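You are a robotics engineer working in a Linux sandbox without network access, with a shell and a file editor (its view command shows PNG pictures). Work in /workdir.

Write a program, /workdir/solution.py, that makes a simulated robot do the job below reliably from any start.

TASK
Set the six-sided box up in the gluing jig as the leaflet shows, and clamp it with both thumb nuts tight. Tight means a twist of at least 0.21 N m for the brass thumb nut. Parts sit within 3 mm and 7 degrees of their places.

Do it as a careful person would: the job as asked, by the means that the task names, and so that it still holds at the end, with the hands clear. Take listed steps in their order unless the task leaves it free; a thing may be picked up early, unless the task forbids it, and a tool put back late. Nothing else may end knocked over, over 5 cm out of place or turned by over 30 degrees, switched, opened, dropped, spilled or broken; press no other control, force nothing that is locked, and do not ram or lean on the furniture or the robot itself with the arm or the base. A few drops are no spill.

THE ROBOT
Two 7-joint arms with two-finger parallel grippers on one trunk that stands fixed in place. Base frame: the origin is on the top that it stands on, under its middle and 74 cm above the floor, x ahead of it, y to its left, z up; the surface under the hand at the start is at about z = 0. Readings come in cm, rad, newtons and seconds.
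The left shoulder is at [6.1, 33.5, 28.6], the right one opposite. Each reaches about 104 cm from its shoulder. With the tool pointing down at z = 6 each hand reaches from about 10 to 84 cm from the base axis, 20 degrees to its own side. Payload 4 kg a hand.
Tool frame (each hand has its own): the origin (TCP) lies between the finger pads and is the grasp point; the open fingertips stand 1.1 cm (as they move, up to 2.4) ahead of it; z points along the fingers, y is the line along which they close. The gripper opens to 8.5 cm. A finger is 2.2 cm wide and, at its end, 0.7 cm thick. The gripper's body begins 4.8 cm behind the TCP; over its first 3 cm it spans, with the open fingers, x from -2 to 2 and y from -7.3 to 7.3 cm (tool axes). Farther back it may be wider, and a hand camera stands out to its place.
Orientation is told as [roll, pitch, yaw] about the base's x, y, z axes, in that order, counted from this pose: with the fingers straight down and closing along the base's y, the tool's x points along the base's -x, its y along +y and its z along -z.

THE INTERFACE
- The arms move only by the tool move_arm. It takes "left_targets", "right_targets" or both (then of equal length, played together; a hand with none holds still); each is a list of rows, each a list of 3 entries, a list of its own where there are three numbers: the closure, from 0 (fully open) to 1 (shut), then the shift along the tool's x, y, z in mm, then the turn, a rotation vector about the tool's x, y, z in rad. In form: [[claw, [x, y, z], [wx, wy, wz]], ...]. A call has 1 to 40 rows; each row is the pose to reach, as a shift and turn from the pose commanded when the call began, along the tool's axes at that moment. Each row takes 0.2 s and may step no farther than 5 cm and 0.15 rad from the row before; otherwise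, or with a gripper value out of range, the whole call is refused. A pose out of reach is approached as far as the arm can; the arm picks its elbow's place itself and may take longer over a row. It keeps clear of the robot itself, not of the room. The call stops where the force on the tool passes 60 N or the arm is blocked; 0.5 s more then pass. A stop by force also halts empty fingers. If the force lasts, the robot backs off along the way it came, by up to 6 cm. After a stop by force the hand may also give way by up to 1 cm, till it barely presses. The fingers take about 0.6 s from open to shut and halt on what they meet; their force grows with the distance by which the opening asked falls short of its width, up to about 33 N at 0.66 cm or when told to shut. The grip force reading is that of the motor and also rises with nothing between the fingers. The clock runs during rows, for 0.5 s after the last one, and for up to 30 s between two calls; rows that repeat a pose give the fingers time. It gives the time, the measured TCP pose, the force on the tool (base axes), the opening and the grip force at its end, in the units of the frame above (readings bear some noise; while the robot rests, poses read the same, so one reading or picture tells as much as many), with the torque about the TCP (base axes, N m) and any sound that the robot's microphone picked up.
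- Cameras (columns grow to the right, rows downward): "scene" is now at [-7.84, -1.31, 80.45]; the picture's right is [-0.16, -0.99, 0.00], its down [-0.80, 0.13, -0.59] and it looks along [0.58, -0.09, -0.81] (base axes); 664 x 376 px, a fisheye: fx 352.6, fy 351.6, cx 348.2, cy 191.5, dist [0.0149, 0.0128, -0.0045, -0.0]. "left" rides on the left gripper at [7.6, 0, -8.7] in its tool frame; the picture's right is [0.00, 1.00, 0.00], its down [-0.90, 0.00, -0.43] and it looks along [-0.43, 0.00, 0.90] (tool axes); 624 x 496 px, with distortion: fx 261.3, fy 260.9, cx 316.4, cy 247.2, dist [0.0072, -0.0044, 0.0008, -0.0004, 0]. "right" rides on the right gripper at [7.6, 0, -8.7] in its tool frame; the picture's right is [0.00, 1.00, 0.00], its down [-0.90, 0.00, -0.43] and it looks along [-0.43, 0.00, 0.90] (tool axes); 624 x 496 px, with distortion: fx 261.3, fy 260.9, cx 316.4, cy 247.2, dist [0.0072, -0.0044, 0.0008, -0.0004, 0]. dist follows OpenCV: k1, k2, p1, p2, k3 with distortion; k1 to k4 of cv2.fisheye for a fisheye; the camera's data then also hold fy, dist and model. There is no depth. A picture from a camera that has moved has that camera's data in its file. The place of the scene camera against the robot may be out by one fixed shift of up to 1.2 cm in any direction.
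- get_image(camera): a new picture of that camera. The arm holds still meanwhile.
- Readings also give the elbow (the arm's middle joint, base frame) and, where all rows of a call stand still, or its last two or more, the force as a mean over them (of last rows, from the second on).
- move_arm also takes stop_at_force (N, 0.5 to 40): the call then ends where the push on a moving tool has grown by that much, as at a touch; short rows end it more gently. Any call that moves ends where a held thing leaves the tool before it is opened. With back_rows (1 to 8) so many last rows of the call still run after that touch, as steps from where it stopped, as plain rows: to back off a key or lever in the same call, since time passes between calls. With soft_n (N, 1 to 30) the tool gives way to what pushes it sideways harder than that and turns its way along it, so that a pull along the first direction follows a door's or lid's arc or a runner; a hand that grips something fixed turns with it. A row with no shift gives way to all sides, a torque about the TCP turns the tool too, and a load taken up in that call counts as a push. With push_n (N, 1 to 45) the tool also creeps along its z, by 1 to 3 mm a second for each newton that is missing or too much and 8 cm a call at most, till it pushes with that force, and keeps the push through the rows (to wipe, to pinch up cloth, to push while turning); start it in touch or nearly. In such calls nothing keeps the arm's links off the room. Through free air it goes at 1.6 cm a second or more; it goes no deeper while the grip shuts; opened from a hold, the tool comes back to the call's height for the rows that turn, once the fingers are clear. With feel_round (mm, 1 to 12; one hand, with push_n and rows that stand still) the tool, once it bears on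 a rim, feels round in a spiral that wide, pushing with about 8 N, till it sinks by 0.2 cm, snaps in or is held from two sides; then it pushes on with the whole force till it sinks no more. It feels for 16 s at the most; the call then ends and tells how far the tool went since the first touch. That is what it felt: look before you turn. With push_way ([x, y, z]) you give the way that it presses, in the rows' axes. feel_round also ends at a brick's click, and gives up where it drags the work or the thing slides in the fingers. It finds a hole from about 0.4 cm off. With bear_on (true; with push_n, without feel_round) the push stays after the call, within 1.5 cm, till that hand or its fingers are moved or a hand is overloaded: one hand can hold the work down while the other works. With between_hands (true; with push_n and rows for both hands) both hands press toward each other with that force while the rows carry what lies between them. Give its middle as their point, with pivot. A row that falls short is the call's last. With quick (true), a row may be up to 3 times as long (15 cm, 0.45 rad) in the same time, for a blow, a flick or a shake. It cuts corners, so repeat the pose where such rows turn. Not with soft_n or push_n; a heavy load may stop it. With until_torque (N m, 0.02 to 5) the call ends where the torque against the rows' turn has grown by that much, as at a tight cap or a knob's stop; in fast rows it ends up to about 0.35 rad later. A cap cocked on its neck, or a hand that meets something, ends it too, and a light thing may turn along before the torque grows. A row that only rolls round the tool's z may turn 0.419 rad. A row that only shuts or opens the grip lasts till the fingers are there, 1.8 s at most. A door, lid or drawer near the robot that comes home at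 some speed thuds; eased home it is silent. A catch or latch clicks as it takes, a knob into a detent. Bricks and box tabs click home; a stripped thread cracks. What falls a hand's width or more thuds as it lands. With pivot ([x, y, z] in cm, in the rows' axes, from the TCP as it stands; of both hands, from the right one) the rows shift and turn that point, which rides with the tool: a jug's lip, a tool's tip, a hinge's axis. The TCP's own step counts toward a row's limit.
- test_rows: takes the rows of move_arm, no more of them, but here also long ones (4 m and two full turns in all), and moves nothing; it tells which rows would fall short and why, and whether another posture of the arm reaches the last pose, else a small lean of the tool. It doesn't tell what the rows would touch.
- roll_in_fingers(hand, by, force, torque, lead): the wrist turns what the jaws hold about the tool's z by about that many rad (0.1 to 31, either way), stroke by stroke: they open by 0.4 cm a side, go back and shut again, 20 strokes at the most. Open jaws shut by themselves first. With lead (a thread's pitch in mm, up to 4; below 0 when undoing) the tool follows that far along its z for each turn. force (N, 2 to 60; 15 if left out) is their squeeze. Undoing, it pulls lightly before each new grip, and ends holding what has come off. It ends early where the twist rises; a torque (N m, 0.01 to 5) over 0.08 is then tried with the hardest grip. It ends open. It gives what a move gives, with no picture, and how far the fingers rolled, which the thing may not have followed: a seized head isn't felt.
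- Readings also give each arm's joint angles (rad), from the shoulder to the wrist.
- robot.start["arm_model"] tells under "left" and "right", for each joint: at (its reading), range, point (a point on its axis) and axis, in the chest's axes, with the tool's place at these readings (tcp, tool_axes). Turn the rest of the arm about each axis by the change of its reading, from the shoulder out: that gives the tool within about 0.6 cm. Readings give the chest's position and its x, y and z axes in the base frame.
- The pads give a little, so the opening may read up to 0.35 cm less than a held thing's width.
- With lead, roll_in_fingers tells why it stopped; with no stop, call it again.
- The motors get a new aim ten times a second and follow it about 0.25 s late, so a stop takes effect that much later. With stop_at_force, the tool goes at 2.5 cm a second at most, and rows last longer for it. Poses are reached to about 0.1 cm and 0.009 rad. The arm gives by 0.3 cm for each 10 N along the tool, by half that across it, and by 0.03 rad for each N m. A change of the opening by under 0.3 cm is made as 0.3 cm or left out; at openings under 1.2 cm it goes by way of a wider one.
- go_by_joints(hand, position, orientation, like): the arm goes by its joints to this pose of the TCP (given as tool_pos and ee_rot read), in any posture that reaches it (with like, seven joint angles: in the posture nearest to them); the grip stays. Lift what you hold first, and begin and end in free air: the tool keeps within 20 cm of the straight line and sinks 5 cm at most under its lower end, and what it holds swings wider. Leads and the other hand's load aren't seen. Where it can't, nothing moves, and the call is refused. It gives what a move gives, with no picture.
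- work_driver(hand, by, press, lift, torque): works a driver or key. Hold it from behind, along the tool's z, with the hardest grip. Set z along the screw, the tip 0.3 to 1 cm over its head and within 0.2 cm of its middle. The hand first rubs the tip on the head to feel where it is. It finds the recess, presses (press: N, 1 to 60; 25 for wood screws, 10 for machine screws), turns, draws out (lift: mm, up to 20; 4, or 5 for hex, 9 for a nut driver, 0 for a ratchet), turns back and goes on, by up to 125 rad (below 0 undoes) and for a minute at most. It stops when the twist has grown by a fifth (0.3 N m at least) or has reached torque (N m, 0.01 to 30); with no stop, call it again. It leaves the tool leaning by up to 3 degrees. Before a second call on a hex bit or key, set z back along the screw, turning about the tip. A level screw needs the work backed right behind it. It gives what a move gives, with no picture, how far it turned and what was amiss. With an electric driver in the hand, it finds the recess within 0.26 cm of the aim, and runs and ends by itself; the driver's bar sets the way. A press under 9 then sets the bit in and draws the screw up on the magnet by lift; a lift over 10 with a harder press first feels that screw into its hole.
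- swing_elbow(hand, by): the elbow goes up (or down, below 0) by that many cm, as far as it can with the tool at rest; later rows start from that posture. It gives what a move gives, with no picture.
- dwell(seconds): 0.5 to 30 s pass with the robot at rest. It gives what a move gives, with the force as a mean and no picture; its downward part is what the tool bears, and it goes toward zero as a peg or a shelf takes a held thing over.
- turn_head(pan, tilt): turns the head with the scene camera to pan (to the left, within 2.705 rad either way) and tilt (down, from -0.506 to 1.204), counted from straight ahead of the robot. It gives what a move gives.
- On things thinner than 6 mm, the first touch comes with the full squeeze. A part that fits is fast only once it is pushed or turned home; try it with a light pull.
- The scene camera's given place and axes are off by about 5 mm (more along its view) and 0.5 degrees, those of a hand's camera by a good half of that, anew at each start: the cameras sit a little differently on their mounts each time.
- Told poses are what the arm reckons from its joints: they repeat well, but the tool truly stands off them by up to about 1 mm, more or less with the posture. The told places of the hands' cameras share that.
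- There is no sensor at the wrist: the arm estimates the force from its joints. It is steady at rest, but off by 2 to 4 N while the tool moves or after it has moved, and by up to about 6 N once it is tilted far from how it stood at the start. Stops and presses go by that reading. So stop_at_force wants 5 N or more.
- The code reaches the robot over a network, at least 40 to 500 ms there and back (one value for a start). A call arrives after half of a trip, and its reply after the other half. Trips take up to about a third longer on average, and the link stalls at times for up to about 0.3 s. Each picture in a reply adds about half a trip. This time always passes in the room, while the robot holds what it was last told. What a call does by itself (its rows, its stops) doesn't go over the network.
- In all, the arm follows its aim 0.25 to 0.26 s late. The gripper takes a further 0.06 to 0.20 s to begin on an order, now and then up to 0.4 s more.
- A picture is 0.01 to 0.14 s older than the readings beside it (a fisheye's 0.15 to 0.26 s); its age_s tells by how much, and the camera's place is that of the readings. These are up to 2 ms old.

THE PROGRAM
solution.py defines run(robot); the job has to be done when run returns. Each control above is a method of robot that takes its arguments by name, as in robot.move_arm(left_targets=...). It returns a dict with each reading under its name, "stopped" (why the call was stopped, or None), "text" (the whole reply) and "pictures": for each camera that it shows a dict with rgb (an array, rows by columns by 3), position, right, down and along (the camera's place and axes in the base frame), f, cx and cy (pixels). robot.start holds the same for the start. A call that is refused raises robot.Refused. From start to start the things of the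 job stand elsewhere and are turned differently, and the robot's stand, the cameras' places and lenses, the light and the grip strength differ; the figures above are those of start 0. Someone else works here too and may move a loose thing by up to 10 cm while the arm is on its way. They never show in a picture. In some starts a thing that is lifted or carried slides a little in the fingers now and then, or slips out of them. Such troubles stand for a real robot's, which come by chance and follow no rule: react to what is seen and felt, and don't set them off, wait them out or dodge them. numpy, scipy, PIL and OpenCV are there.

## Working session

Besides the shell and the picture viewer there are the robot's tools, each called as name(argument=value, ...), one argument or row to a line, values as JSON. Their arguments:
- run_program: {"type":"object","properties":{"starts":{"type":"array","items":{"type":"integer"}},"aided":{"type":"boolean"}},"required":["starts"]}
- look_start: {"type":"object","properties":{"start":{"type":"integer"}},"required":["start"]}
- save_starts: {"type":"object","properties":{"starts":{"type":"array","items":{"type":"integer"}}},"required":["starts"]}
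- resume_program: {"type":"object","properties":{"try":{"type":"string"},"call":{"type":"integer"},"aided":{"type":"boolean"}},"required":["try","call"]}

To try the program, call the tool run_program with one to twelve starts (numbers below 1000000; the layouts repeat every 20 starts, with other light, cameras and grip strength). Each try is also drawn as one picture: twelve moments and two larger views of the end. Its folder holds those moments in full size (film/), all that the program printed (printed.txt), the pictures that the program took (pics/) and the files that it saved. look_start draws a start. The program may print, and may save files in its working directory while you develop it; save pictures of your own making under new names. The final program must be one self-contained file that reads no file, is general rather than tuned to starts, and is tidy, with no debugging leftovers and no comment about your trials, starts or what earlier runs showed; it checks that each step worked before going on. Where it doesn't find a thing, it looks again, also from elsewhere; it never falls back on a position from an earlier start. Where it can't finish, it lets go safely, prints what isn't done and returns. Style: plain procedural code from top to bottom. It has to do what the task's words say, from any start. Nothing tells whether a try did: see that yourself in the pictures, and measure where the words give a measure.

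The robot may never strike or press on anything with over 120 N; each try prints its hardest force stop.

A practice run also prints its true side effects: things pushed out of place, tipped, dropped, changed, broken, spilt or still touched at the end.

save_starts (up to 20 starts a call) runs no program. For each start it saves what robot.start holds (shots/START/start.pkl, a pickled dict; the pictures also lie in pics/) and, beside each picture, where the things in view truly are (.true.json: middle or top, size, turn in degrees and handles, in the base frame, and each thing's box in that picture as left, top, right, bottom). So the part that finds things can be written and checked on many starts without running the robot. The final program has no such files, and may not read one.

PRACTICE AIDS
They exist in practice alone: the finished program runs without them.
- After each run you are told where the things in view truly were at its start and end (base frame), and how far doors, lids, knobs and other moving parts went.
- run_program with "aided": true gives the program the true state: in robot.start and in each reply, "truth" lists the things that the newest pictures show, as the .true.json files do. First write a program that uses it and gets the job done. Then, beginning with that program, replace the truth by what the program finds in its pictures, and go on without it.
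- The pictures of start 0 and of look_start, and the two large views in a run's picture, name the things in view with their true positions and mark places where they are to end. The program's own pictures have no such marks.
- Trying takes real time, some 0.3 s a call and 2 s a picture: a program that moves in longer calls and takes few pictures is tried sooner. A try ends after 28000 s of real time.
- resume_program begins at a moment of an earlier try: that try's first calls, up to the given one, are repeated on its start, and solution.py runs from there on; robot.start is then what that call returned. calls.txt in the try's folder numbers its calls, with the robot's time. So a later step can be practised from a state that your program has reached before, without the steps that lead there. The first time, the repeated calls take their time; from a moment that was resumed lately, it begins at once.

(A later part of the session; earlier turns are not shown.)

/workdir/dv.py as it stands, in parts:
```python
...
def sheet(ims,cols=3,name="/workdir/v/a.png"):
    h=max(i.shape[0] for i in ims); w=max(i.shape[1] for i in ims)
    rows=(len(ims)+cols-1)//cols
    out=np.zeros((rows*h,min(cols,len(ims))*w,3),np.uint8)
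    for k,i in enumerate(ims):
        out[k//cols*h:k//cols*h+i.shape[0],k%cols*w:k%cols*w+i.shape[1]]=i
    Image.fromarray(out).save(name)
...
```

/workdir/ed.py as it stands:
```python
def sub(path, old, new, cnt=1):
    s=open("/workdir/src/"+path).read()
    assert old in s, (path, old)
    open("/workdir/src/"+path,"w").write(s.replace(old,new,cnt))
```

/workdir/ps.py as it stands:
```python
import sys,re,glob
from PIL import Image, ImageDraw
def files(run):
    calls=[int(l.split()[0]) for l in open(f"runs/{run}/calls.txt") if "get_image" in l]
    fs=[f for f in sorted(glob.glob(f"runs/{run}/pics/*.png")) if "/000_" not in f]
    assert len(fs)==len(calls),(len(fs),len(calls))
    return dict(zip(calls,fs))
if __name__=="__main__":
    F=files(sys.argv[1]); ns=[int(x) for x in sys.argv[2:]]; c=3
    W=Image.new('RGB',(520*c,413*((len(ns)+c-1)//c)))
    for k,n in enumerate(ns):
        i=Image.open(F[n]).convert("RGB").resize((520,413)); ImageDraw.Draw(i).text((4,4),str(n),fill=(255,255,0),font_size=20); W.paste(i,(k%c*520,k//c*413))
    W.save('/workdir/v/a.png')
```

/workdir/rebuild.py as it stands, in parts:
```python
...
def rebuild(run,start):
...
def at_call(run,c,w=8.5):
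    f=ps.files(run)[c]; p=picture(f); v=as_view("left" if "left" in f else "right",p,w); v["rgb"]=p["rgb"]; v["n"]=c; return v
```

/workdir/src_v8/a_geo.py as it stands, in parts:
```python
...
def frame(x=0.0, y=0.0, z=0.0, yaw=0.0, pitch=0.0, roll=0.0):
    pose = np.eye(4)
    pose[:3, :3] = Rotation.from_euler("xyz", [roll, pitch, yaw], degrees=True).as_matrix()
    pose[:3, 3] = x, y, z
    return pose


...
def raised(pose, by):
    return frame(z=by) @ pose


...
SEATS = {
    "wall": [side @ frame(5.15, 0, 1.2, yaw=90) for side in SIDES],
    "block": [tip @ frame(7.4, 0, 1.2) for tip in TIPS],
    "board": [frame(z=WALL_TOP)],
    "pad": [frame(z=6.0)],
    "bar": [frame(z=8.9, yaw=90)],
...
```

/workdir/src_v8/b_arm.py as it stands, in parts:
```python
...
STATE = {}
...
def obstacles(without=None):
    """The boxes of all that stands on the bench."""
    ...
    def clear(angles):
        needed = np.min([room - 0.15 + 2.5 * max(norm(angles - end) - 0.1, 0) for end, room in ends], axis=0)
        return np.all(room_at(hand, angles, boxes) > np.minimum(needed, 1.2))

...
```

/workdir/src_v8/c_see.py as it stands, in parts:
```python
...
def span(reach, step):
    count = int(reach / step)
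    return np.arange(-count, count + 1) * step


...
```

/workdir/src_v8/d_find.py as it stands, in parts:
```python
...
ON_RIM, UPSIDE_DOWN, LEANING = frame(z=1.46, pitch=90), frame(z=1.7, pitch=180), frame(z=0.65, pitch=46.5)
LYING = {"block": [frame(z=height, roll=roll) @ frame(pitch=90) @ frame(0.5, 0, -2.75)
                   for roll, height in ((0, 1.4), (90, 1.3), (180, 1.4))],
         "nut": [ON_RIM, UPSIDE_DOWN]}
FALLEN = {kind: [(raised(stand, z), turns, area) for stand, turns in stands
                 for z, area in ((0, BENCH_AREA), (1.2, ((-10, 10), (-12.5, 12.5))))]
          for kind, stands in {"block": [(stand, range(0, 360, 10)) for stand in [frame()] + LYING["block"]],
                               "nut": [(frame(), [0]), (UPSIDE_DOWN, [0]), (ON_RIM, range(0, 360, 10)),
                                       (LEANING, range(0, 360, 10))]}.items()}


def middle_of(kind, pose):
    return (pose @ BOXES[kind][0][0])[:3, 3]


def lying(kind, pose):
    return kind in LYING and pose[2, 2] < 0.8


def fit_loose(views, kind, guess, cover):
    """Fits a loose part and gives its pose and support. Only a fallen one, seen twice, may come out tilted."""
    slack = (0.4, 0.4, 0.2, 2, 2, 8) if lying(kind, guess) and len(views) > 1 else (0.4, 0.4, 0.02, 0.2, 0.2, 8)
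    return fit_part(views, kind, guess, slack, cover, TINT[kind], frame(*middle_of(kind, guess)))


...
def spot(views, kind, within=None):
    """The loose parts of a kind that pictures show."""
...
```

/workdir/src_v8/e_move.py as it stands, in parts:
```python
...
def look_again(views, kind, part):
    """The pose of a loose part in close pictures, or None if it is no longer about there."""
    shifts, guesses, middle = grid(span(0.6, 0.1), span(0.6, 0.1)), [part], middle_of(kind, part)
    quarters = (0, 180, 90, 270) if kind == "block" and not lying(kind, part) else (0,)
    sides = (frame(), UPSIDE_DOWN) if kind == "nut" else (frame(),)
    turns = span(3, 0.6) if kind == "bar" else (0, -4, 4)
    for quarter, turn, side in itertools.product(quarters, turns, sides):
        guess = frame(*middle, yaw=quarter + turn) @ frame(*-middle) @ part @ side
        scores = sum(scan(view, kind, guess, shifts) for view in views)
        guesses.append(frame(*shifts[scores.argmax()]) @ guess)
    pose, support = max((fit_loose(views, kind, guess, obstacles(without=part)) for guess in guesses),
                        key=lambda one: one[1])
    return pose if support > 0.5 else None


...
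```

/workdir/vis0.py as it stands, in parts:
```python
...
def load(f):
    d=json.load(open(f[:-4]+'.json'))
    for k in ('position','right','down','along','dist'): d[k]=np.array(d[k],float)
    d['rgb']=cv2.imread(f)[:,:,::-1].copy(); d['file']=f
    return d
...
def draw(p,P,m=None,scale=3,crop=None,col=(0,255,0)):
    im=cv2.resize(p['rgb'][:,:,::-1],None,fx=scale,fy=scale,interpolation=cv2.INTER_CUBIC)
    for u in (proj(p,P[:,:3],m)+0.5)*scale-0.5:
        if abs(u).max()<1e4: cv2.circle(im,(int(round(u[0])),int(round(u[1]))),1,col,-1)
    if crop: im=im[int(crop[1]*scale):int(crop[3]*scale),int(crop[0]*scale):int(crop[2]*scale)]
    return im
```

```bash
cd /workdir && for d in runs/041_*; do echo -n "$d: "; awk '{t=$2; if ($4=="roll_in_fingers") printf "%d(%.0fs) ", $1, t-p; p=t}' $d/calls.txt; echo; done; head -5 runs/041_start121/calls.txt; grep -rh "twist" runs/*/printed.txt | cut -c1-260 | sort | uniq -c | sort -rn | head -20
```

```text
runs/041_start121: 465(53s) 474(53s) 483(30s) 484(27s) 493(53s) 502(51s) 511(29s) 512(69s) 521(34s) 522(68s) 530(12s) 
runs/041_start122: 425(52s) 435(52s) 444(38s) 445(12s) 455(51s) 464(51s) 472(28s) 473(12s) 483(12s) 484(12s) 
runs/041_start123: 475(53s) 484(53s) 493(32s) 494(30s) 504(52s) 513(51s) 522(39s) 523(41s) 533(13s) 534(62s) 543(15s) 
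runs/041_start124: 467(52s) 476(52s) 483(20s) 484(12s) 495(61s) 502(61s) 509(30s) 510(12s) 519(13s) 520(12s) 
runs/041_start125: 463(51s) 471(51s) 479(31s) 480(12s) 490(61s) 497(61s) 505(38s) 506(12s) 516(13s) 517(12s) 
runs/041_start127: 519(54s) 528(53s) 537(30s) 538(12s) 549(52s) 558(51s) 567(31s) 568(12s) 577(15s) 578(12s) 
runs/041_start129: 486(52s) 495(51s) 503(75s) 511(62s) 512(33s) 520(37s) 530(61s) 538(60s) 546(41s) 547(47s) 556(28s) 557(54s) 
runs/041_start131: 526(51s) 534(51s) 541(65s) 548(36s) 549(56s) 559(61s) 566(61s) 573(36s) 580(72s) 588(18s) 589(61s) 596(20s) 606(34s) 614(42s) 621(45s) 628(55s) 629(60s) 637(72s) 
runs/041_start134: 454(52s) 463(52s) 471(29s) 472(11s) 481(51s) 490(51s) 498(30s) 499(12s) 508(12s) 509(11s) 
runs/041_start136: 665(53s) 672(53s) 679(42s) 680(39s) 689(61s) 696(61s) 703(32s) 704(27s) 713(12s) 714(81s) 
runs/041_start138: 488(52s) 498(52s) 507(29s) 508(12s) 518(51s) 527(51s) 536(30s) 537(12s) 546(11s) 547(12s) 
runs/041_start139: 467(52s) 477(53s) 487(20s) 488(25s) 498(52s) 506(51s) 514(29s) 515(65s) 522(46s) 533(12s) 534(55s) 
1 7.6 s go_by_joints
2 15.5 s go_by_joints
3 19.5 s go_by_joints
4 19.7 s get_image
5 23.1 s go_by_joints
      1 stopped: the twist at the wrist rose to the torque asked for
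      1 [8 1163s] roll_in_fingers right (-0.02 -9.74 12.88 | 179.0 -0.7 -33.9) [0.8, 3.5, -1.7] 4.19 the twist at the wrist rose to the torque asked for ['fingers rolled: 1.449', 'strokes: 3', 'stopped: the twist at the wrist rose to the torque asked for']
      1 [4 1210s] roll_in_fingers right (-0.03 -9.76 12.80 | -180.0 -0.4 -43.2) [2.9, 2.1, -1.8] 4.19 the twist at the wrist rose to the torque asked for ['fingers rolled: 0.017', 'strokes: 2', 'stopped: the twist at the wrist rose to the torque asked for']
      1 [3 1198s] roll_in_fingers right (-0.03 -9.75 12.84 | -180.0 -0.4 -41.7) [0.3, 2.9, -0.3] 4.19 the twist at the wrist rose to the torque asked for ['fingers rolled: 0.017', 'strokes: 2', 'stopped: the twist at the wrist rose to the torque asked for']
      1 [2 1187s] roll_in_fingers right (-0.03 -9.75 12.86 | 179.8 -0.5 -38.5) [1.8, 1.3, -2.0] 4.16 the twist at the wrist rose to the torque asked for ['fingers rolled: 0.017', 'strokes: 2', 'stopped: the twist at the wrist rose to the torque asked for']
      1 [1 1175s] roll_in_fingers right (-0.03 -9.74 12.87 | 179.6 -0.6 -37.5) [1.7, 1.5, -0.9] 4.19 the twist at the wrist rose to the torque asked for ['fingers rolled: 0.017', 'strokes: 2', 'stopped: the twist at the wrist rose to the torque asked for']
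```

```bash
cd /workdir && cp solution.py solution_v8.py && sed -n 540,642p runs/041_start131/calls.txt | awk '{printf "%s:%s:%s ", $1, $2, substr($4,1,4)}' && cat > solution.py <<'E'
def run(robot):
    def nuts():
        r = robot.get_image(camera="scene")
        r2 = robot.get_image(camera="right")
        print("   ", [(t["centre"], t["yaw"]) for t in (r.get("truth") or []) + (r2.get("truth") or []) if "nut" in t["name"]])
    print(robot.start["text"][-900:])
    nuts()
    for torque in (0.42, 0.42, 0.25, 0.25, 0.3, 0.42, 0.42):
        r = robot.roll_in_fingers(hand="right", by=14, force=15, torque=torque, lead=1.25)
        print(torque, r["time"], r["right_tool_pos"], r["right_ft_torque"], r["right_width"], [l for l in r["text"].split("\n") if not l.startswith(("time", "left_", "right_", "chest", "head", "truth"))])
        nuts()
E
```

```text
540:1324.4:move 541:1389.3:roll 542:1390.7:move 543:1400.7:go_b 544:1402.0:move 545:1402.2:get_ 546:1403.7:move 547:1406.5:move 548:1442.1:roll 549:1498.2:roll 550:1499.7:move 551:1500.9:move 552:1508.7:go_b 553:1510.1:move 554:1510.2:get_ 555:1512.7:go_b 556:1513.0:get_ 557:1514.5:move 558:1517.1:move 559:1577.9:roll 560:1579.3:move 561:1584.3:go_b 562:1585.7:move 563:1585.8:get_ 564:1587.3:move 565:1590.1:move 566:1650.9:roll 567:1652.1:move 568:1657.1:go_b 569:1658.5:move 570:1658.6:get_ 571:1660.1:move 572:1662.9:move 573:1698.8:roll 574:1700.2:move 575:1712.6:go_b 576:1714.0:move 577:1714.1:get_ 578:1715.6:move 579:1718.4:move 580:1790.0:roll 581:1791.5:move 582:1792.9:move 583:1805.3:go_b 584:1806.7:move 585:1806.8:get_ 586:1808.3:move 587:1811.1:move 588:1829.4:roll 589:1890.0:roll 590:1891.2:move 591:1898.2:go_b 592:1899.7:move 593:1899.8:get_ 594:1901.3:move 595:1904.1:move 596:1924.3:roll 597:1925.4:move 598:1926.6:move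 599:1932.8:go_b 600:1934.2:move 601:1934.3:get_ 602:1936.9:go_b 603:1937.0:get_ 604:1938.5:move 605:1941.3:move 606:1975.1:roll 607:1976.3:move 608:1988.0:go_b 609:1988.9:go_b 610:1990.3:move 611:1990.4:get_ 612:1991.9:move 613:1994.7:move 614:2037.1:roll 615:2038.5:move 616:2048.1:go_b 617:2049.7:move 618:2049.8:get_ 619:2051.4:move 620:2054.2:move 621:2099.1:roll 622:2100.3:move 623:2110.0:go_b 624:2111.4:move 625:2111.5:get_ 626:2113.0:move 627:2115.8:move 628:2170.4:roll 629:2230.0:roll 630:2231.2:move 631:2232.5:go_b 632:2245.8:go_b 633:2247.2:move 634:2247.3:get_ 635:2248.8:move 636:2251.6:move 637:2323.3:roll 638:2324.8:move 639:2332.7:go_b 640:2334.3:move 641:2334.4:get_ 642:2338.7:go_b 
```

resume_program(
  try="041_start131",
  call=547,
  aided=true,
)

```text
start 131: the program ran to its end; ended at 1774 s after 23 calls; force stops 0; side effects: none; picture: runs/042_start131/film.png
truly, at the start (base frame, cm): small wall board middle [31.0, 28.5, 2.9], turned -90.0 degrees; small wall board middle [34.6, 28.5, 2.9], turned -90.0 degrees; small wall board middle [38.2, 28.5, 2.9], turned -90.0 degrees; small wall board middle [41.8, 28.5, 2.9], turned -90.0 degrees; small wall board middle [45.4, 28.5, 2.9], turned -90.0 degrees; small wall board middle [49.0, 28.5, 2.9], turned -90.0 degrees; red corner block middle [15.7, 10.9, 2.8], turned 90.0 degrees; red corner block middle [49.1, 5.6, 2.8], turned -55.0 degrees; red corner block middle [39.8, -8.8, 2.8], turned -88.0 degrees; red corner block middle [21.3, -36.0, 2.8], turned -50.0 degrees; red corner block middle [24.5, -9.2, 2.8], turned 16.0 degrees; red corner block middle [18.4, -1.9, 2.8], turned -122.0 degrees; six-sided bottom board middle [33.0, 42.5, 5.9], turned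 180.0 degrees; pressing pad middle [52.6, 42.6, 1.5], turned 21.0 degrees; green clamp bar middle [46.8, -21.9, 0.7], turned -29.0 degrees; brass thumb nut middle [31.2, -35.6, 0.9], turned 31.0 degrees
truly, at the end (base frame, cm): small wall board middle [41.5, 6.4, 3.4], turned -120.0 degrees; small wall board middle [32.5, 11.6, 3.4], turned -120.0 degrees; small wall board middle [32.5, 6.4, 3.4], turned -60.0 degrees; small wall board middle [41.5, 11.6, 3.4], turned -60.0 degrees; small wall board middle [37.0, 3.9, 3.4], turned 0.0 degrees; small wall board middle [37.0, 14.2, 3.4], turned 0.0 degrees; red corner block middle [33.5, 3.0, 4.0], turned -121.0 degrees; red corner block middle [43.9, 9.0, 4.0], turned 0.0 degrees; red corner block middle [30.1, 9.0, 4.0], turned 179.0 degrees; red corner block middle [40.5, 3.0, 4.0], turned -61.0 degrees; red corner block middle [40.5, 15.0, 4.0], turned 61.0 degrees; red corner block middle [33.6, 15.0, 4.0], turned 120.0 degrees; six-sided bottom board middle [37.1, 9.0, 5.8], turned 30.0 degrees; pressing pad middle [37.0, 9.0, 7.4], turned -30.0 degrees; green clamp bar middle [37.0, 9.1, 9.6], turned 90.0 degrees; brass thumb nut middle [37.0, -0.8, 11.1], turned 145.0 degrees
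time: 1406.5
left_tool_pos: [31.95, 36.0, 32.98]
left_ee_rot: [-0.003, -0.001, -3.142]
left_force: [1.8, -0.6, 0.2]
left_ft_torque: [0.21, 0.09, 0.04]
left_width: 8.53
left_finger_force: 0.1
left_joint angles: [-0.058, -0.112, 0.052, 1.89, 0.009, 1.365, 0.106]
left_elbow: [1.3, 33.31, 70.41]
right_tool_pos: [37.03, -0.81, 13.04]
right_ee_rot: [-0.003, 0.0, -1.047]
right_force: [2.8, 1.5, 1.3]
right_ft_torque: [-0.23, 0.41, 0.02]
right_width: 4.36
right_finger_force: 0.0
right_joint angles: [0.792, 0.531, -0.01, 1.766, 0.007, 0.846, 1.288]
right_elbow: [21.3, -18.21, 64.89]
right joints allow a turn about the tool's z of: [5.411, -2.793]
chest position: [0.01, 0.02, 28.59]
chest axes: [[1.0, 0.0, 0.0], [0.0, 1.0, 0.0], [0.0, 0.0, 1.0]]
head pan, tilt: [0.358, 1.201]
    [([37.0, -0.8, 11.1], 150.0), ([37.0, -0.8, 11.1], 150.0)]
0.42 1470.9 [37.01, -0.85, 13.16] [-0.04, 0.26, 0.0] 4.39 ['fingers rolled: 8.866', 'strokes: 7', 'stopped: it turns too hard, or the strokes slip, at about 0.40 N m']
    [([37.0, -0.8, 11.1], 148.0), ([37.0, -0.8, 11.1], 148.0)]
0.42 1533.1 [36.94, -0.84, 13.28] [0.0, 0.58, -0.08] 4.46 ['fingers rolled: 9.529', 'strokes: 6', 'stopped: the twist at the wrist rose to the torque asked for']
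    [([37.0, -0.8, 11.1], 148.0), ([37.0, -0.8, 11.1], 148.0)]
0.25 1599.7 [36.82, -0.8, 13.39] [-0.12, 0.41, -0.17] 4.39 ['fingers rolled: 9.023', 'strokes: 8']
    [([37.0, -0.8, 11.1], 147.0), ([37.0, -0.8, 11.1], 147.0)]
0.25 1611.6 [36.8, -0.78, 13.37] [-0.06, -0.03, 0.01] 4.32 ['fingers rolled: 0.017', 'strokes: 2', 'stopped: the twist at the wrist rose to the torque asked for']
    [([37.0, -0.8, 11.1], 147.0), ([37.0, -0.8, 11.1], 147.0)]
0.3 1623.4 [36.8, -0.77, 13.35] [-0.01, 0.21, -0.03] 4.25 ['fingers rolled: 0.0', 'strokes: 2', 'stopped: the twist at the wrist rose to the torque asked for']
    [([37.0, -0.8, 11.1], 147.0), ([37.0, -0.8, 11.1], 147.0)]
0.42 1692.3 [37.02, -0.77, 13.49] [0.24, 0.3, -0.07] 4.25 ['fingers rolled: 13.998', 'strokes: 6']
    [([37.0, -0.8, 11.1], 146.0), ([37.0, -0.8, 11.1], 146.0)]
0.42 1773.7 [37.05, -0.82, 13.52] [-0.34, 0.24, -0.03] 4.39 ['fingers rolled: 13.09', 'strokes: 6', 'stopped: it turns too hard, or the strokes slip, at about 0.39 N m']
    [([37.0, -0.8, 11.1], 145.0), ([37.0, -0.8, 11.1], 145.0)]
```

```bash
cd /workdir && cp solution_v8.py solution.py && python ps.py 041_start136 312 320 333 335 337 339 456 463 473
```

```text
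(no output)
```

View /workdir/v/a.png

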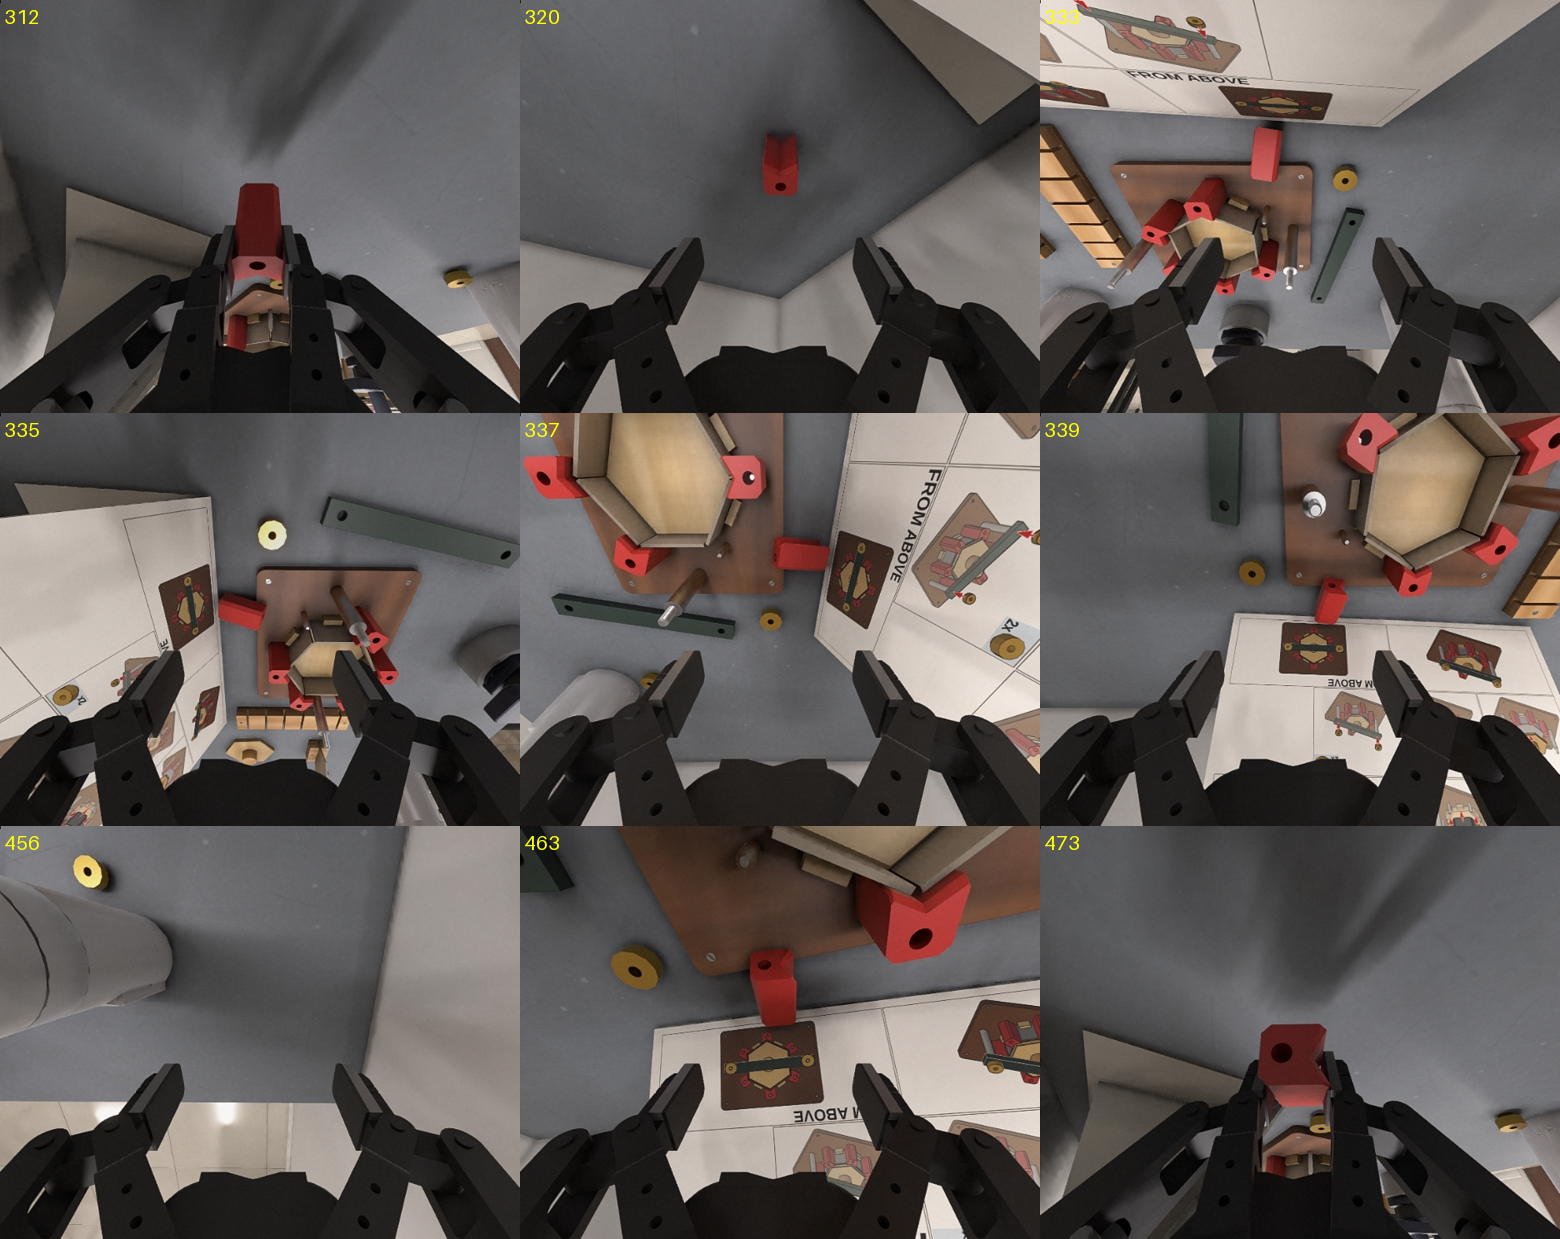

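save_starts(
  starts=[136],
)

```text
shots/136: start.pkl, pics/000_scene.true.json, pics/000_right.true.json, pics/000_left.true.json
```

```bash
cd /workdir && cat dv.py && cat ed.py && python ps.py 041_start136 341 343 346 348 350 352 354 356 358 360 363 365
```

```text
import pickle, glob, sys, os, json
import numpy as np, cv2
from PIL import Image
import importlib.util
src = "".join(open(f).read() for f in sorted(glob.glob("/workdir/src/[a-h]_*.py")))
import tempfile; _d=tempfile.mkdtemp(); open(_d+"/plain.py","w").write(src)
sys.path.insert(0,_d)
import plain as S
from plain import *
np.set_printoptions(precision=2, suppress=True, linewidth=200)
def p6(T):
    e = Rotation.from_matrix(T[:3, :3]).as_euler("xyz", degrees=True)
    return "(%.2f %.2f %.2f | %.1f %.1f %.1f)" % (*T[:3, 3], *e)
def P(x,y,z,r,p,w): return frame(x,y,z,w,p,r)
_cache={}
def rundir(run):
    return sorted(glob.glob("/workdir/runs/%03d_*"%run))[0] if isinstance(run,int) else run
def load(run):
    if run not in _cache:
        d=rundir(run)
        dev=pickle.load(open(d+"/dev.pkl","rb"))
        pics=[f for f in sorted(glob.glob(d+"/pics/*.png"), key=lambda f:int(os.path.basename(f).split("_")[0])) if not os.path.basename(f).startswith("000")]
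        _cache[run]=(dev,pics)
    return _cache[run]
def getview(run,n):
    dev,pics=load(run)
    k,hand,pic,w,snap,truth=pickle.loads(dev["views"][n-1])
    STATE.clear(); STATE.update(snap)
    off=len(pics)-len(dev["views"])
    pic=dict(pic); pic["rgb"]=np.array(Image.open(pics[n-1+max(off,0)]).convert("RGB"))
    v=as_view(hand,pic,w); v["n"]=n; v["rgb"]=pic["rgb"]; v["truth"]=truth
    return v
def draw(v,items,scale=3,crop=None,pad=40,raw=False):
    """items: (edges or kind, pose, colour)"""
    im=cv2.resize(v["rgb"],None,fx=scale,fy=scale,interpolation=cv2.INTER_CUBIC)
    allp=[]
    for e,pose,c in items:
        e=EDGES[e] if isinstance(e,str) else e
        rows=turned(inv(eye(v))@pose,e)
        px,ac,shown=in_sight(v,rows[:,:3],rows); shown&=~hidden(np.zeros(3),rows[:,:3],v["fingers"])
        allp.append(px)
        if not raw:
            for p in px[shown]:
                cv2.circle(im,(int((p[0]+.5)*scale),int((p[1]+.5)*scale)),1,c,-1)
    if crop is None and allp:
        a=np.vstack(allp); lo=np.maximum(a.min(0)-pad,0); hi=np.minimum(a.max(0)+pad,v["rgb"].shape[1::-1])
        crop=(*lo,*hi)
    if crop is not None and crop!="all":
        x0,y0,x1,y1=[int(c*scale) for c in crop]; im=im[y0:y1,x0:x1]
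    im=np.ascontiguousarray(im)
    cv2.putText(im,str(v["n"]),(4,16),0,0.6,(255,255,0),2)
    return im
def sheet(ims,cols=3,name="/workdir/v/a.png"):
    h=max(i.shape[0] for i in ims); w=max(i.shape[1] for i in ims)
    rows=(len(ims)+cols-1)//cols
    out=np.zeros((rows*h,min(cols,len(ims))*w,3),np.uint8)
    for k,i in enumerate(ims):
        out[k//cols*h:k//cols*h+i.shape[0],k%cols*w:k%cols*w+i.shape[1]]=i
    Image.fromarray(out).save(name)
G,R,B=(0,255,0),(255,0,255),(0,200,255)
def getmark(run,call):
    dev,_=load(run); STATE.clear(); STATE.update(pickle.loads(dev["marks"][call]))
def setlog(run,call):
    """put the arms as they stood after a call"""
    dev,_=load(run); r=STATE["reading"]=dict(STATE["reading"])
    for c,control,args,t,h,pose,force,w,j,out in dev["log"]:
        if c<=call:
            T=P(*[float(x) for x in pose.strip("()").replace("|","").split()]); told=STATE[h]["jig"]@T
            r[h+'_tool_pos']=told[:3,3]; r[h+'_ee_rot']=Rotation.from_matrix((told@DOWN)[:3,:3]).as_euler('xyz'); r[h+'_joint angles']=j; r[h+"_width"]=w; STATE[h]['aim']=None
def sub(path, old, new, cnt=1):
    s=open("/workdir/src/"+path).read()
    assert old in s, (path, old)
    open("/workdir/src/"+path,"w").write(s.replace(old,new,cnt))
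```

View /workdir/v/a.png

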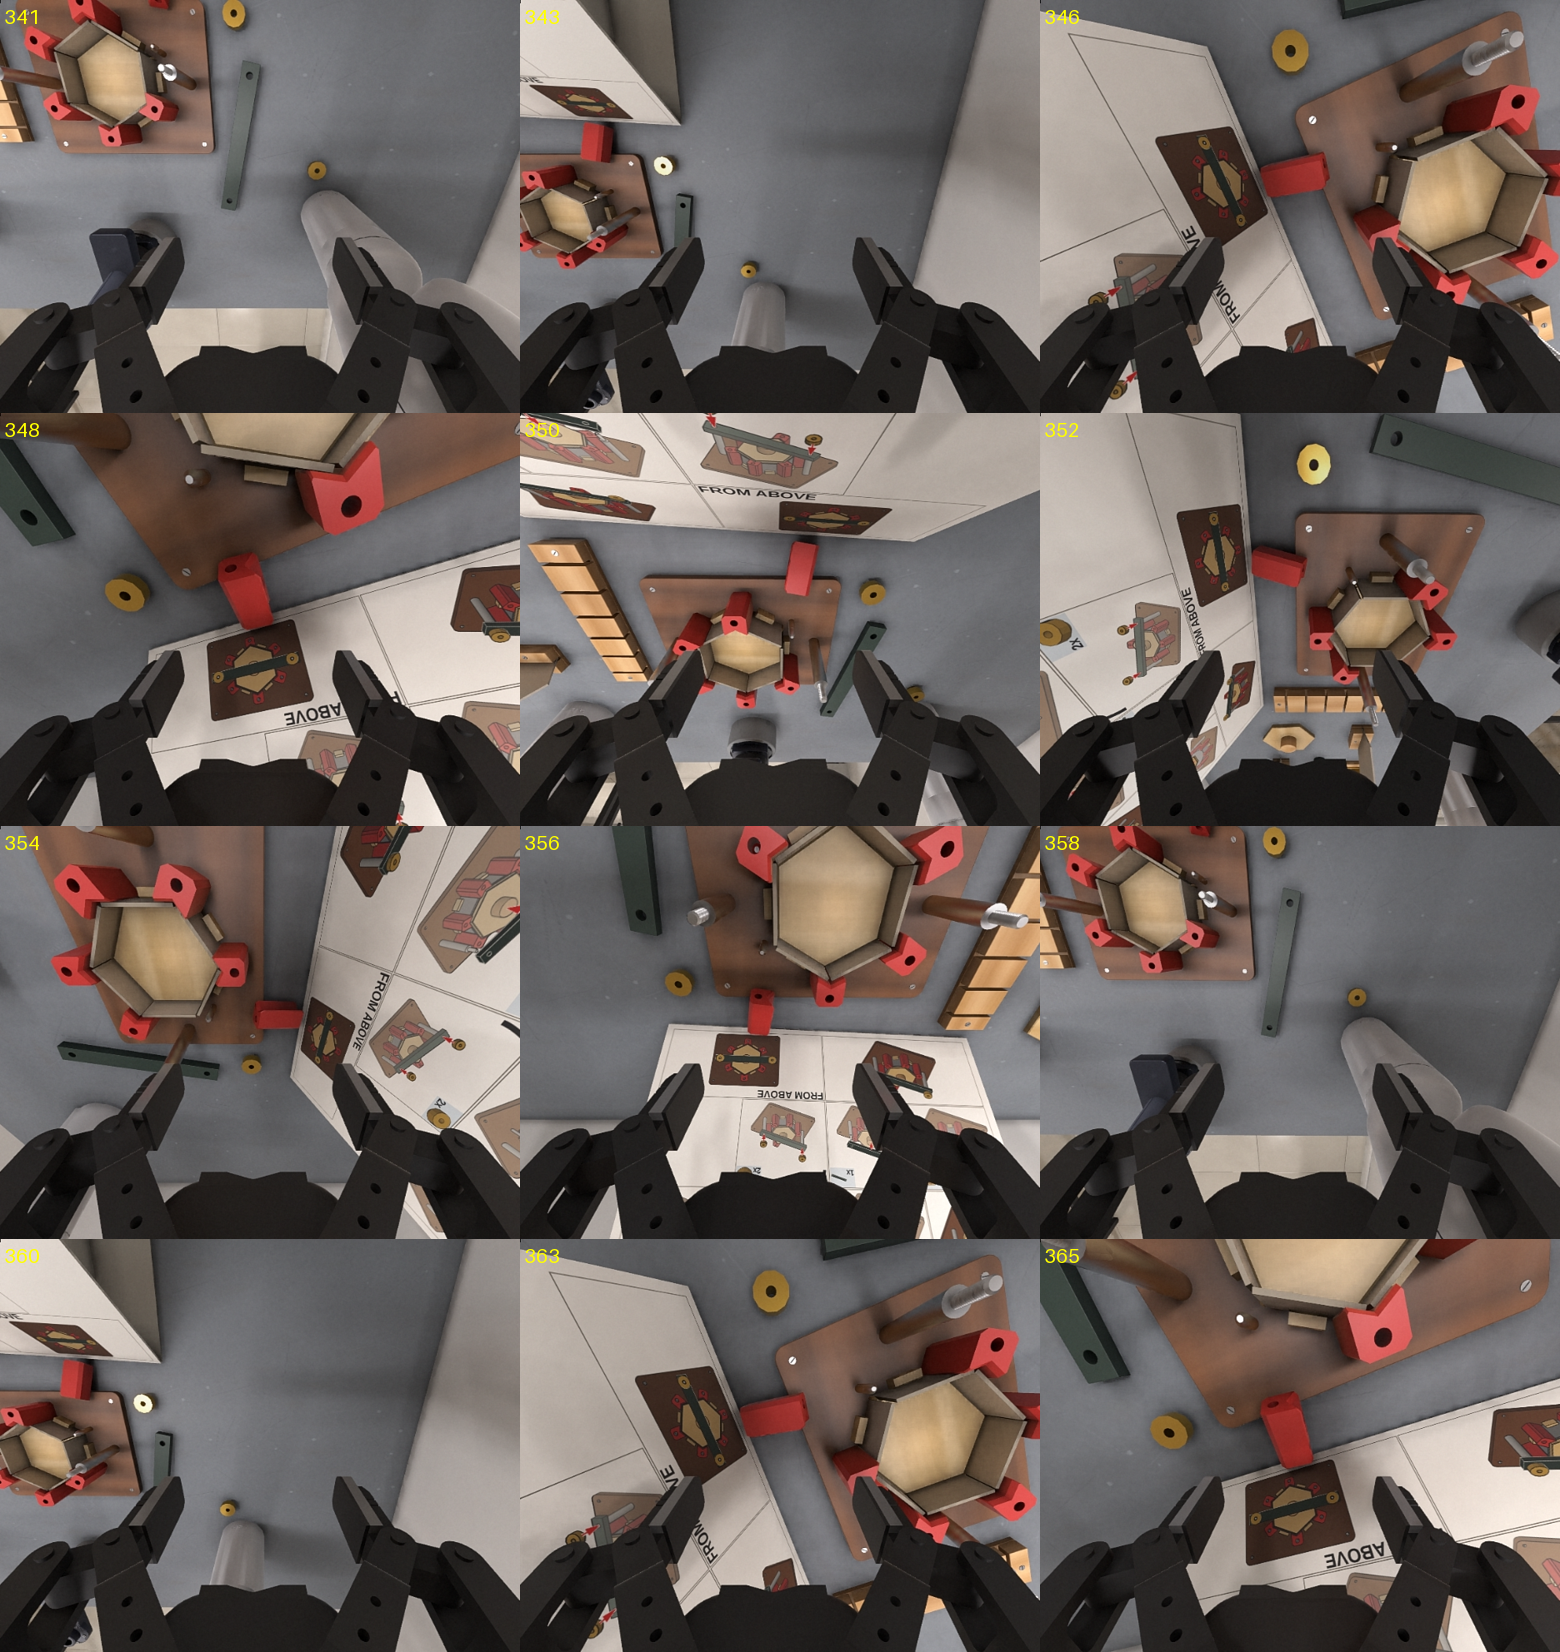

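```bash
cd /workdir && cat > y1.py <<'E'
from rebuild import *
import time
run="041_start136"
if os.path.exists("y1.pkl"):
    STATE.clear(); STATE.update(pickle.load(open("y1.pkl","rb")))
else:
    rebuild(run,136); pickle.dump({k:v for k,v in STATE.items() if k!="robot"},open("y1.pkl","wb"))
STATE["loose"]["block"]=[]; STATE["loose"]["wall"]=[]
STATE["seated"]["wall"]=dict(enumerate(SEATS["wall"])); STATE["seated"]["block"]=dict(enumerate(SEATS["block"][:5]))
STATE["lost"]=np.array([10,-8,10.])
V={c:at_call(run,c) for c in (333,335,337,339,343,346,348,350,352,354,356,360,363,365)}
def d(p): return "mid %s axis %s notch %s"%(middle_of("block",p),p[:3,2],-p[:3,0])
ims=[]
for a,b in ((333,335),(335,337),(337,339),(350,352),(352,354),(354,356),(343,None),(360,None)):
    t=time.time(); vs=[V[x] for x in (a,b) if x]
    ps_=spot(vs,"block",(STATE["lost"],18) if b else None)
    print(a,b,"%.0fs"%(time.time()-t),len(ps_))
    for p in ps_:
        print("   ",d(p),"%.2f"%fit_loose(vs,"block",p,STATE["fixed"])[1])
        for pair in ((346,348),(363,365)):
            q=look_again([V[x] for x in pair],"block",p)
            print("        again",None if q is None else d(q)+" %.2f"%fit_loose([V[x] for x in pair],"block",q,obstacles())[1])
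            if q is not None: last=q
try: sheet([draw(V[c],[("block",last,G)],4,pad=20) for c in (346,348,363,365,333,337)])
except NameError: pass
E
python y1.py
```

```text
True
333 335 8s 0
335 337 7s 0
337 339 14s 0
350 352 13s 0
352 354 15s 0
354 356 15s 0
343 None 6s 1
    mid [11.91 -6.42  1.3 ] axis [ 0.92 -0.39 -0.  ] notch [-0.39 -0.92  0.  ] 0.56
        again None
        again None
360 None 6s 1
    mid [11.8 -6.4  1.3] axis [ 0.92 -0.39 -0.  ] notch [-0.39 -0.92 -0.  ] 0.59
        again None
        again None
```

```bash
cd /workdir && python - <<'E'
from ed import sub
sub("d_find.py", '''                               "nut": [(frame(), [0]), (UPSIDE_DOWN, [0]), (ON_RIM, range(0, 360, 10)),
                                       (LEANING, range(0, 360, 10))]}.items()}
''', '''                               "nut": [(frame(), [0]), (UPSIDE_DOWN, [0]), (ON_RIM, range(0, 360, 10)),
                                       (LEANING, range(0, 360, 10))]}.items()}
# A block may also lie aslant, with one end on the jig's plate.
FALLEN["block"] += [(frame(z=z, pitch=tilt) @ raised(stand, -1.35), range(0, 360, 10), ((-13.5, 13.5), (-16, 16)))
                    for stand in LYING["block"] for z, tilt in ((1.95, 14), (1.95, -14), (2.25, 22), (2.25, -22))]
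''')
sub("d_find.py", "slack = (0.4, 0.4, 0.2, 2, 2, 8) if lying", "slack = (0.4, 0.4, 0.2, 3, 3, 8) if lying")
E
python y1.py
```

```text
333 335 15s 1
    mid [11.73 -7.24  2.04] axis [-0.95  0.16  0.28] notch [ 0.16  0.99 -0.03] 0.90
        again mid [11.73 -7.28  2.04] axis [-0.95  0.16  0.27] notch [ 0.16  0.99 -0.04] 0.85
        again mid [11.73 -7.28  2.04] axis [-0.95  0.16  0.27] notch [ 0.16  0.99 -0.04] 0.78
335 337 13s 1
    mid [11.75 -7.24  1.99] axis [-0.95  0.16  0.27] notch [ 0.15  0.99 -0.05] 0.85
        again mid [11.73 -7.28  2.04] axis [-0.95  0.16  0.27] notch [ 0.16  0.99 -0.04] 0.84
        again mid [11.73 -7.28  2.04] axis [-0.95  0.16  0.27] notch [ 0.16  0.99 -0.04] 0.80
337 339 45s 1
    mid [11.75 -7.23  2.04] axis [-0.95  0.16  0.27] notch [ 0.16  0.99 -0.04] 0.86
        again mid [11.73 -7.28  2.04] axis [-0.95  0.16  0.27] notch [ 0.16  0.99 -0.04] 0.85
        again mid [11.73 -7.28  2.04] axis [-0.95  0.16  0.27] notch [ 0.16  0.99 -0.04] 0.80
350 352 19s 1
    mid [11.75 -7.24  2.03] axis [-0.95  0.16  0.27] notch [ 0.16  0.99 -0.03] 0.91
        again mid [11.73 -7.28  2.04] axis [-0.95  0.16  0.27] notch [ 0.16  0.99 -0.04] 0.84
        again mid [11.73 -7.28  2.04] axis [-0.95  0.16  0.27] notch [ 0.16  0.99 -0.04] 0.78
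352 354 29s 1
    mid [11.73 -7.25  2.03] axis [-0.95  0.17  0.27] notch [-0.26  0.07 -0.96] 0.59
        again None
        again None
354 356 26s 1
    mid [11.74 -7.28  1.97] axis [-0.95  0.15  0.27] notch [-0.27  0.03 -0.96] 0.56
        again mid [11.72 -7.36  1.97] axis [-0.95  0.16  0.26] notch [-0.26  0.01 -0.96] 0.50
        again None
343 None 12s 1
    mid [11.79 -6.88  1.9 ] axis [ 0.95 -0.2  -0.24] notch [-0.2  -0.98 -0.  ] 0.83
        again None
        again None
360 None 13s 1
    mid [11.71 -7.11  1.9 ] axis [-0.95  0.17  0.24] notch [ 0.18  0.98 -0.  ] 0.86
        again mid [11.73 -7.28  2.04] axis [-0.95  0.16  0.27] notch [ 0.16  0.99 -0.04] 0.84
        again mid [11.73 -7.28  2.04] axis [-0.95  0.16  0.27] notch [ 0.16  0.99 -0.04] 0.81
```

```bash
cd /workdir && python - <<'E'
from ed import sub
sub("e_move.py", '''    quarters = (0, 180, 90, 270) if kind == "block" and not lying(kind, part) else (0,)
    sides = (frame(), UPSIDE_DOWN) if kind == "nut" else (frame(),)
    turns = span(3, 0.6) if kind == "bar" else (0, -4, 4)
    for quarter, turn, side in itertools.product(quarters, turns, sides):
        guess = frame(*middle, yaw=quarter + turn) @ frame(*-middle) @ part @ side
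''', '''    sides = {"block": [frame(-0.5, yaw=quarter) @ frame(0.5) for quarter in (0, 180, 90, 270)],
             "nut": [frame(), UPSIDE_DOWN]}.get(kind, [frame()])
    for side, turn in itertools.product(sides, span(3, 0.6) if kind == "bar" else (0, -4, 4)):
        guess = frame(*middle, yaw=turn) @ frame(*-middle) @ part @ side
''')
E
python y1.py; ls runs/*/dev.pkl | wc -l; cat z6.py | head -60
```

```text
333 335 15s 1
    mid [11.73 -7.24  2.04] axis [-0.95  0.16  0.28] notch [ 0.16  0.99 -0.03] 0.90
        again mid [11.73 -7.28  2.04] axis [-0.95  0.16  0.27] notch [ 0.16  0.99 -0.04] 0.85
        again mid [11.73 -7.28  2.04] axis [-0.95  0.16  0.27] notch [ 0.16  0.99 -0.04] 0.78
335 337 12s 1
    mid [11.75 -7.24  1.99] axis [-0.95  0.16  0.27] notch [ 0.15  0.99 -0.05] 0.85
        again mid [11.73 -7.28  2.04] axis [-0.95  0.16  0.27] notch [ 0.16  0.99 -0.04] 0.84
        again mid [11.73 -7.28  2.04] axis [-0.95  0.16  0.27] notch [ 0.16  0.99 -0.04] 0.80
337 339 43s 1
    mid [11.75 -7.23  2.04] axis [-0.95  0.16  0.27] notch [ 0.16  0.99 -0.04] 0.86
        again mid [11.73 -7.28  2.04] axis [-0.95  0.16  0.27] notch [ 0.16  0.99 -0.04] 0.85
        again mid [11.73 -7.28  2.04] axis [-0.95  0.16  0.27] notch [ 0.16  0.99 -0.04] 0.80
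350 352 18s 1
    mid [11.75 -7.24  2.03] axis [-0.95  0.16  0.27] notch [ 0.16  0.99 -0.03] 0.91
        again mid [11.73 -7.28  2.04] axis [-0.95  0.16  0.27] notch [ 0.16  0.99 -0.04] 0.84
        again mid [11.73 -7.28  2.04] axis [-0.95  0.16  0.27] notch [ 0.16  0.99 -0.04] 0.78
352 354 31s 1
    mid [11.73 -7.25  2.03] axis [-0.95  0.17  0.27] notch [-0.26  0.07 -0.96] 0.59
        again mid [11.73 -7.28  2.04] axis [-0.95  0.16  0.27] notch [ 0.16  0.99 -0.04] 0.84
        again mid [11.73 -7.28  2.04] axis [-0.95  0.16  0.27] notch [ 0.16  0.99 -0.04] 0.78
354 356 27s 1
    mid [11.74 -7.28  1.97] axis [-0.95  0.15  0.27] notch [-0.27  0.03 -0.96] 0.56
        again mid [11.73 -7.28  2.04] axis [-0.95  0.16  0.27] notch [ 0.16  0.99 -0.04] 0.84
        again mid [11.73 -7.28  2.04] axis [-0.95  0.16  0.27] notch [ 0.16  0.99 -0.04] 0.79
343 None 11s 1
    mid [11.79 -6.88  1.9 ] axis [ 0.95 -0.2  -0.24] notch [-0.2  -0.98 -0.  ] 0.83
        again mid [11.73 -7.28  2.04] axis [ 0.95 -0.16 -0.27] notch [ 0.16  0.99 -0.04] 0.84
        again mid [11.73 -7.28  2.04] axis [ 0.95 -0.16 -0.27] notch [ 0.16  0.99 -0.04] 0.80
360 None 11s 1
    mid [11.71 -7.11  1.9 ] axis [-0.95  0.17  0.24] notch [ 0.18  0.98 -0.  ] 0.86
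        again mid [11.73 -7.28  2.04] axis [-0.95  0.16  0.27] notch [ 0.16  0.99 -0.04] 0.84
        again mid [11.73 -7.28  2.04] axis [-0.95  0.16  0.27] notch [ 0.16  0.99 -0.04] 0.81
89
from rebuild import *
import re
def err(p,T):
    d=min((inv(T)@p@u for u in SYMMETRIES["bar"]),key=lambda d:gap(np.eye(4),d)[1]); return "%.2f,%.2f,%.1f°"%(d[0,3],d[1,3],gap(np.eye(4),d)[1])
mode=sys.argv[1]
if mode=="spot":
  for k in (0,1):
    for run,(snap,T) in pickle.load(open(f"v/states{k}.pkl","rb")).items():
        STATE.clear(); STATE.update(pickle.loads(snap)); txt=""
        F=ps.files(run); cs=sorted(F); first=[i for i,c in enumerate(cs) if "right" in F[c]][0]
        for c in cs[first+6:first+15]:
            if "left" in F[c]: break
            v=at_call(run,c); txt+=" %d[%s]"%(c," ".join(err(p,T)+"(%.2f)"%fit_loose([v],"bar",p,STATE["fixed"])[1] for p in spot([v],"bar")))
        print(run,txt,flush=True)
else:
  for run in sorted(glob.glob("runs/032_*")):
    L=open(run+"/log.txt").read()
    n1=int(re.findall(r"look_again bar pic (\d+)",L)[-1]); m=re.search(r"pick right bar True.*?measure_grip right True pic (\d+).*?check_seat bar True pic (\d+)",L,re.S)
    v=getview(run,n1); part=STATE["loose"]["bar"][0]; f=look_again([v],"bar",part); txt="look %.2f:"%fit_loose([v],"bar",f,obstacles(without=part))[1]
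    for dx in (0,1.3,-2.2,5,-8):
        wrong=part@frame(dx,0.2,yaw=1); STATE["loose"]["bar"]=[wrong]; g=look_again([v],"bar",wrong); txt+=" "+("None" if g is None else err(g,f))
    v=getview(run,int(m[1])); h="right"; load=STATE[h]["load"]; g0=load["grip"]; ref=find_in_fingers(h,v)
    t=[t for t in v["truth"] if "clamp bar" in t["name"]][0]; true=moved(inv(STATE[h]["jig"]),t["centre"])
    txt+=" | held true %s:"%((true-middle_of("bar",ref))@ref[:3,:3])
    for dx in (0.4,1.3,-2.2):
        load["grip"]=g0@frame(dx); g=find_in_fingers(h,v); txt+=" "+("None" if g is None else err(g,ref))
    v=getview(run,int(m[2])); seat=SEATS["bar"][0]
    txt+=" | seat"+"".join(" %s"%(check_seat(v,"bar",seat@frame(dx)) is not None) for dx in (0,0.7,1.3,-2.2))+" %.2f"%fit_part([v],"bar",seat,(0.2,0.2,0.17,2,2,4),obstacles(),"green")[1]
    print(run[9:],txt,flush=True)
```

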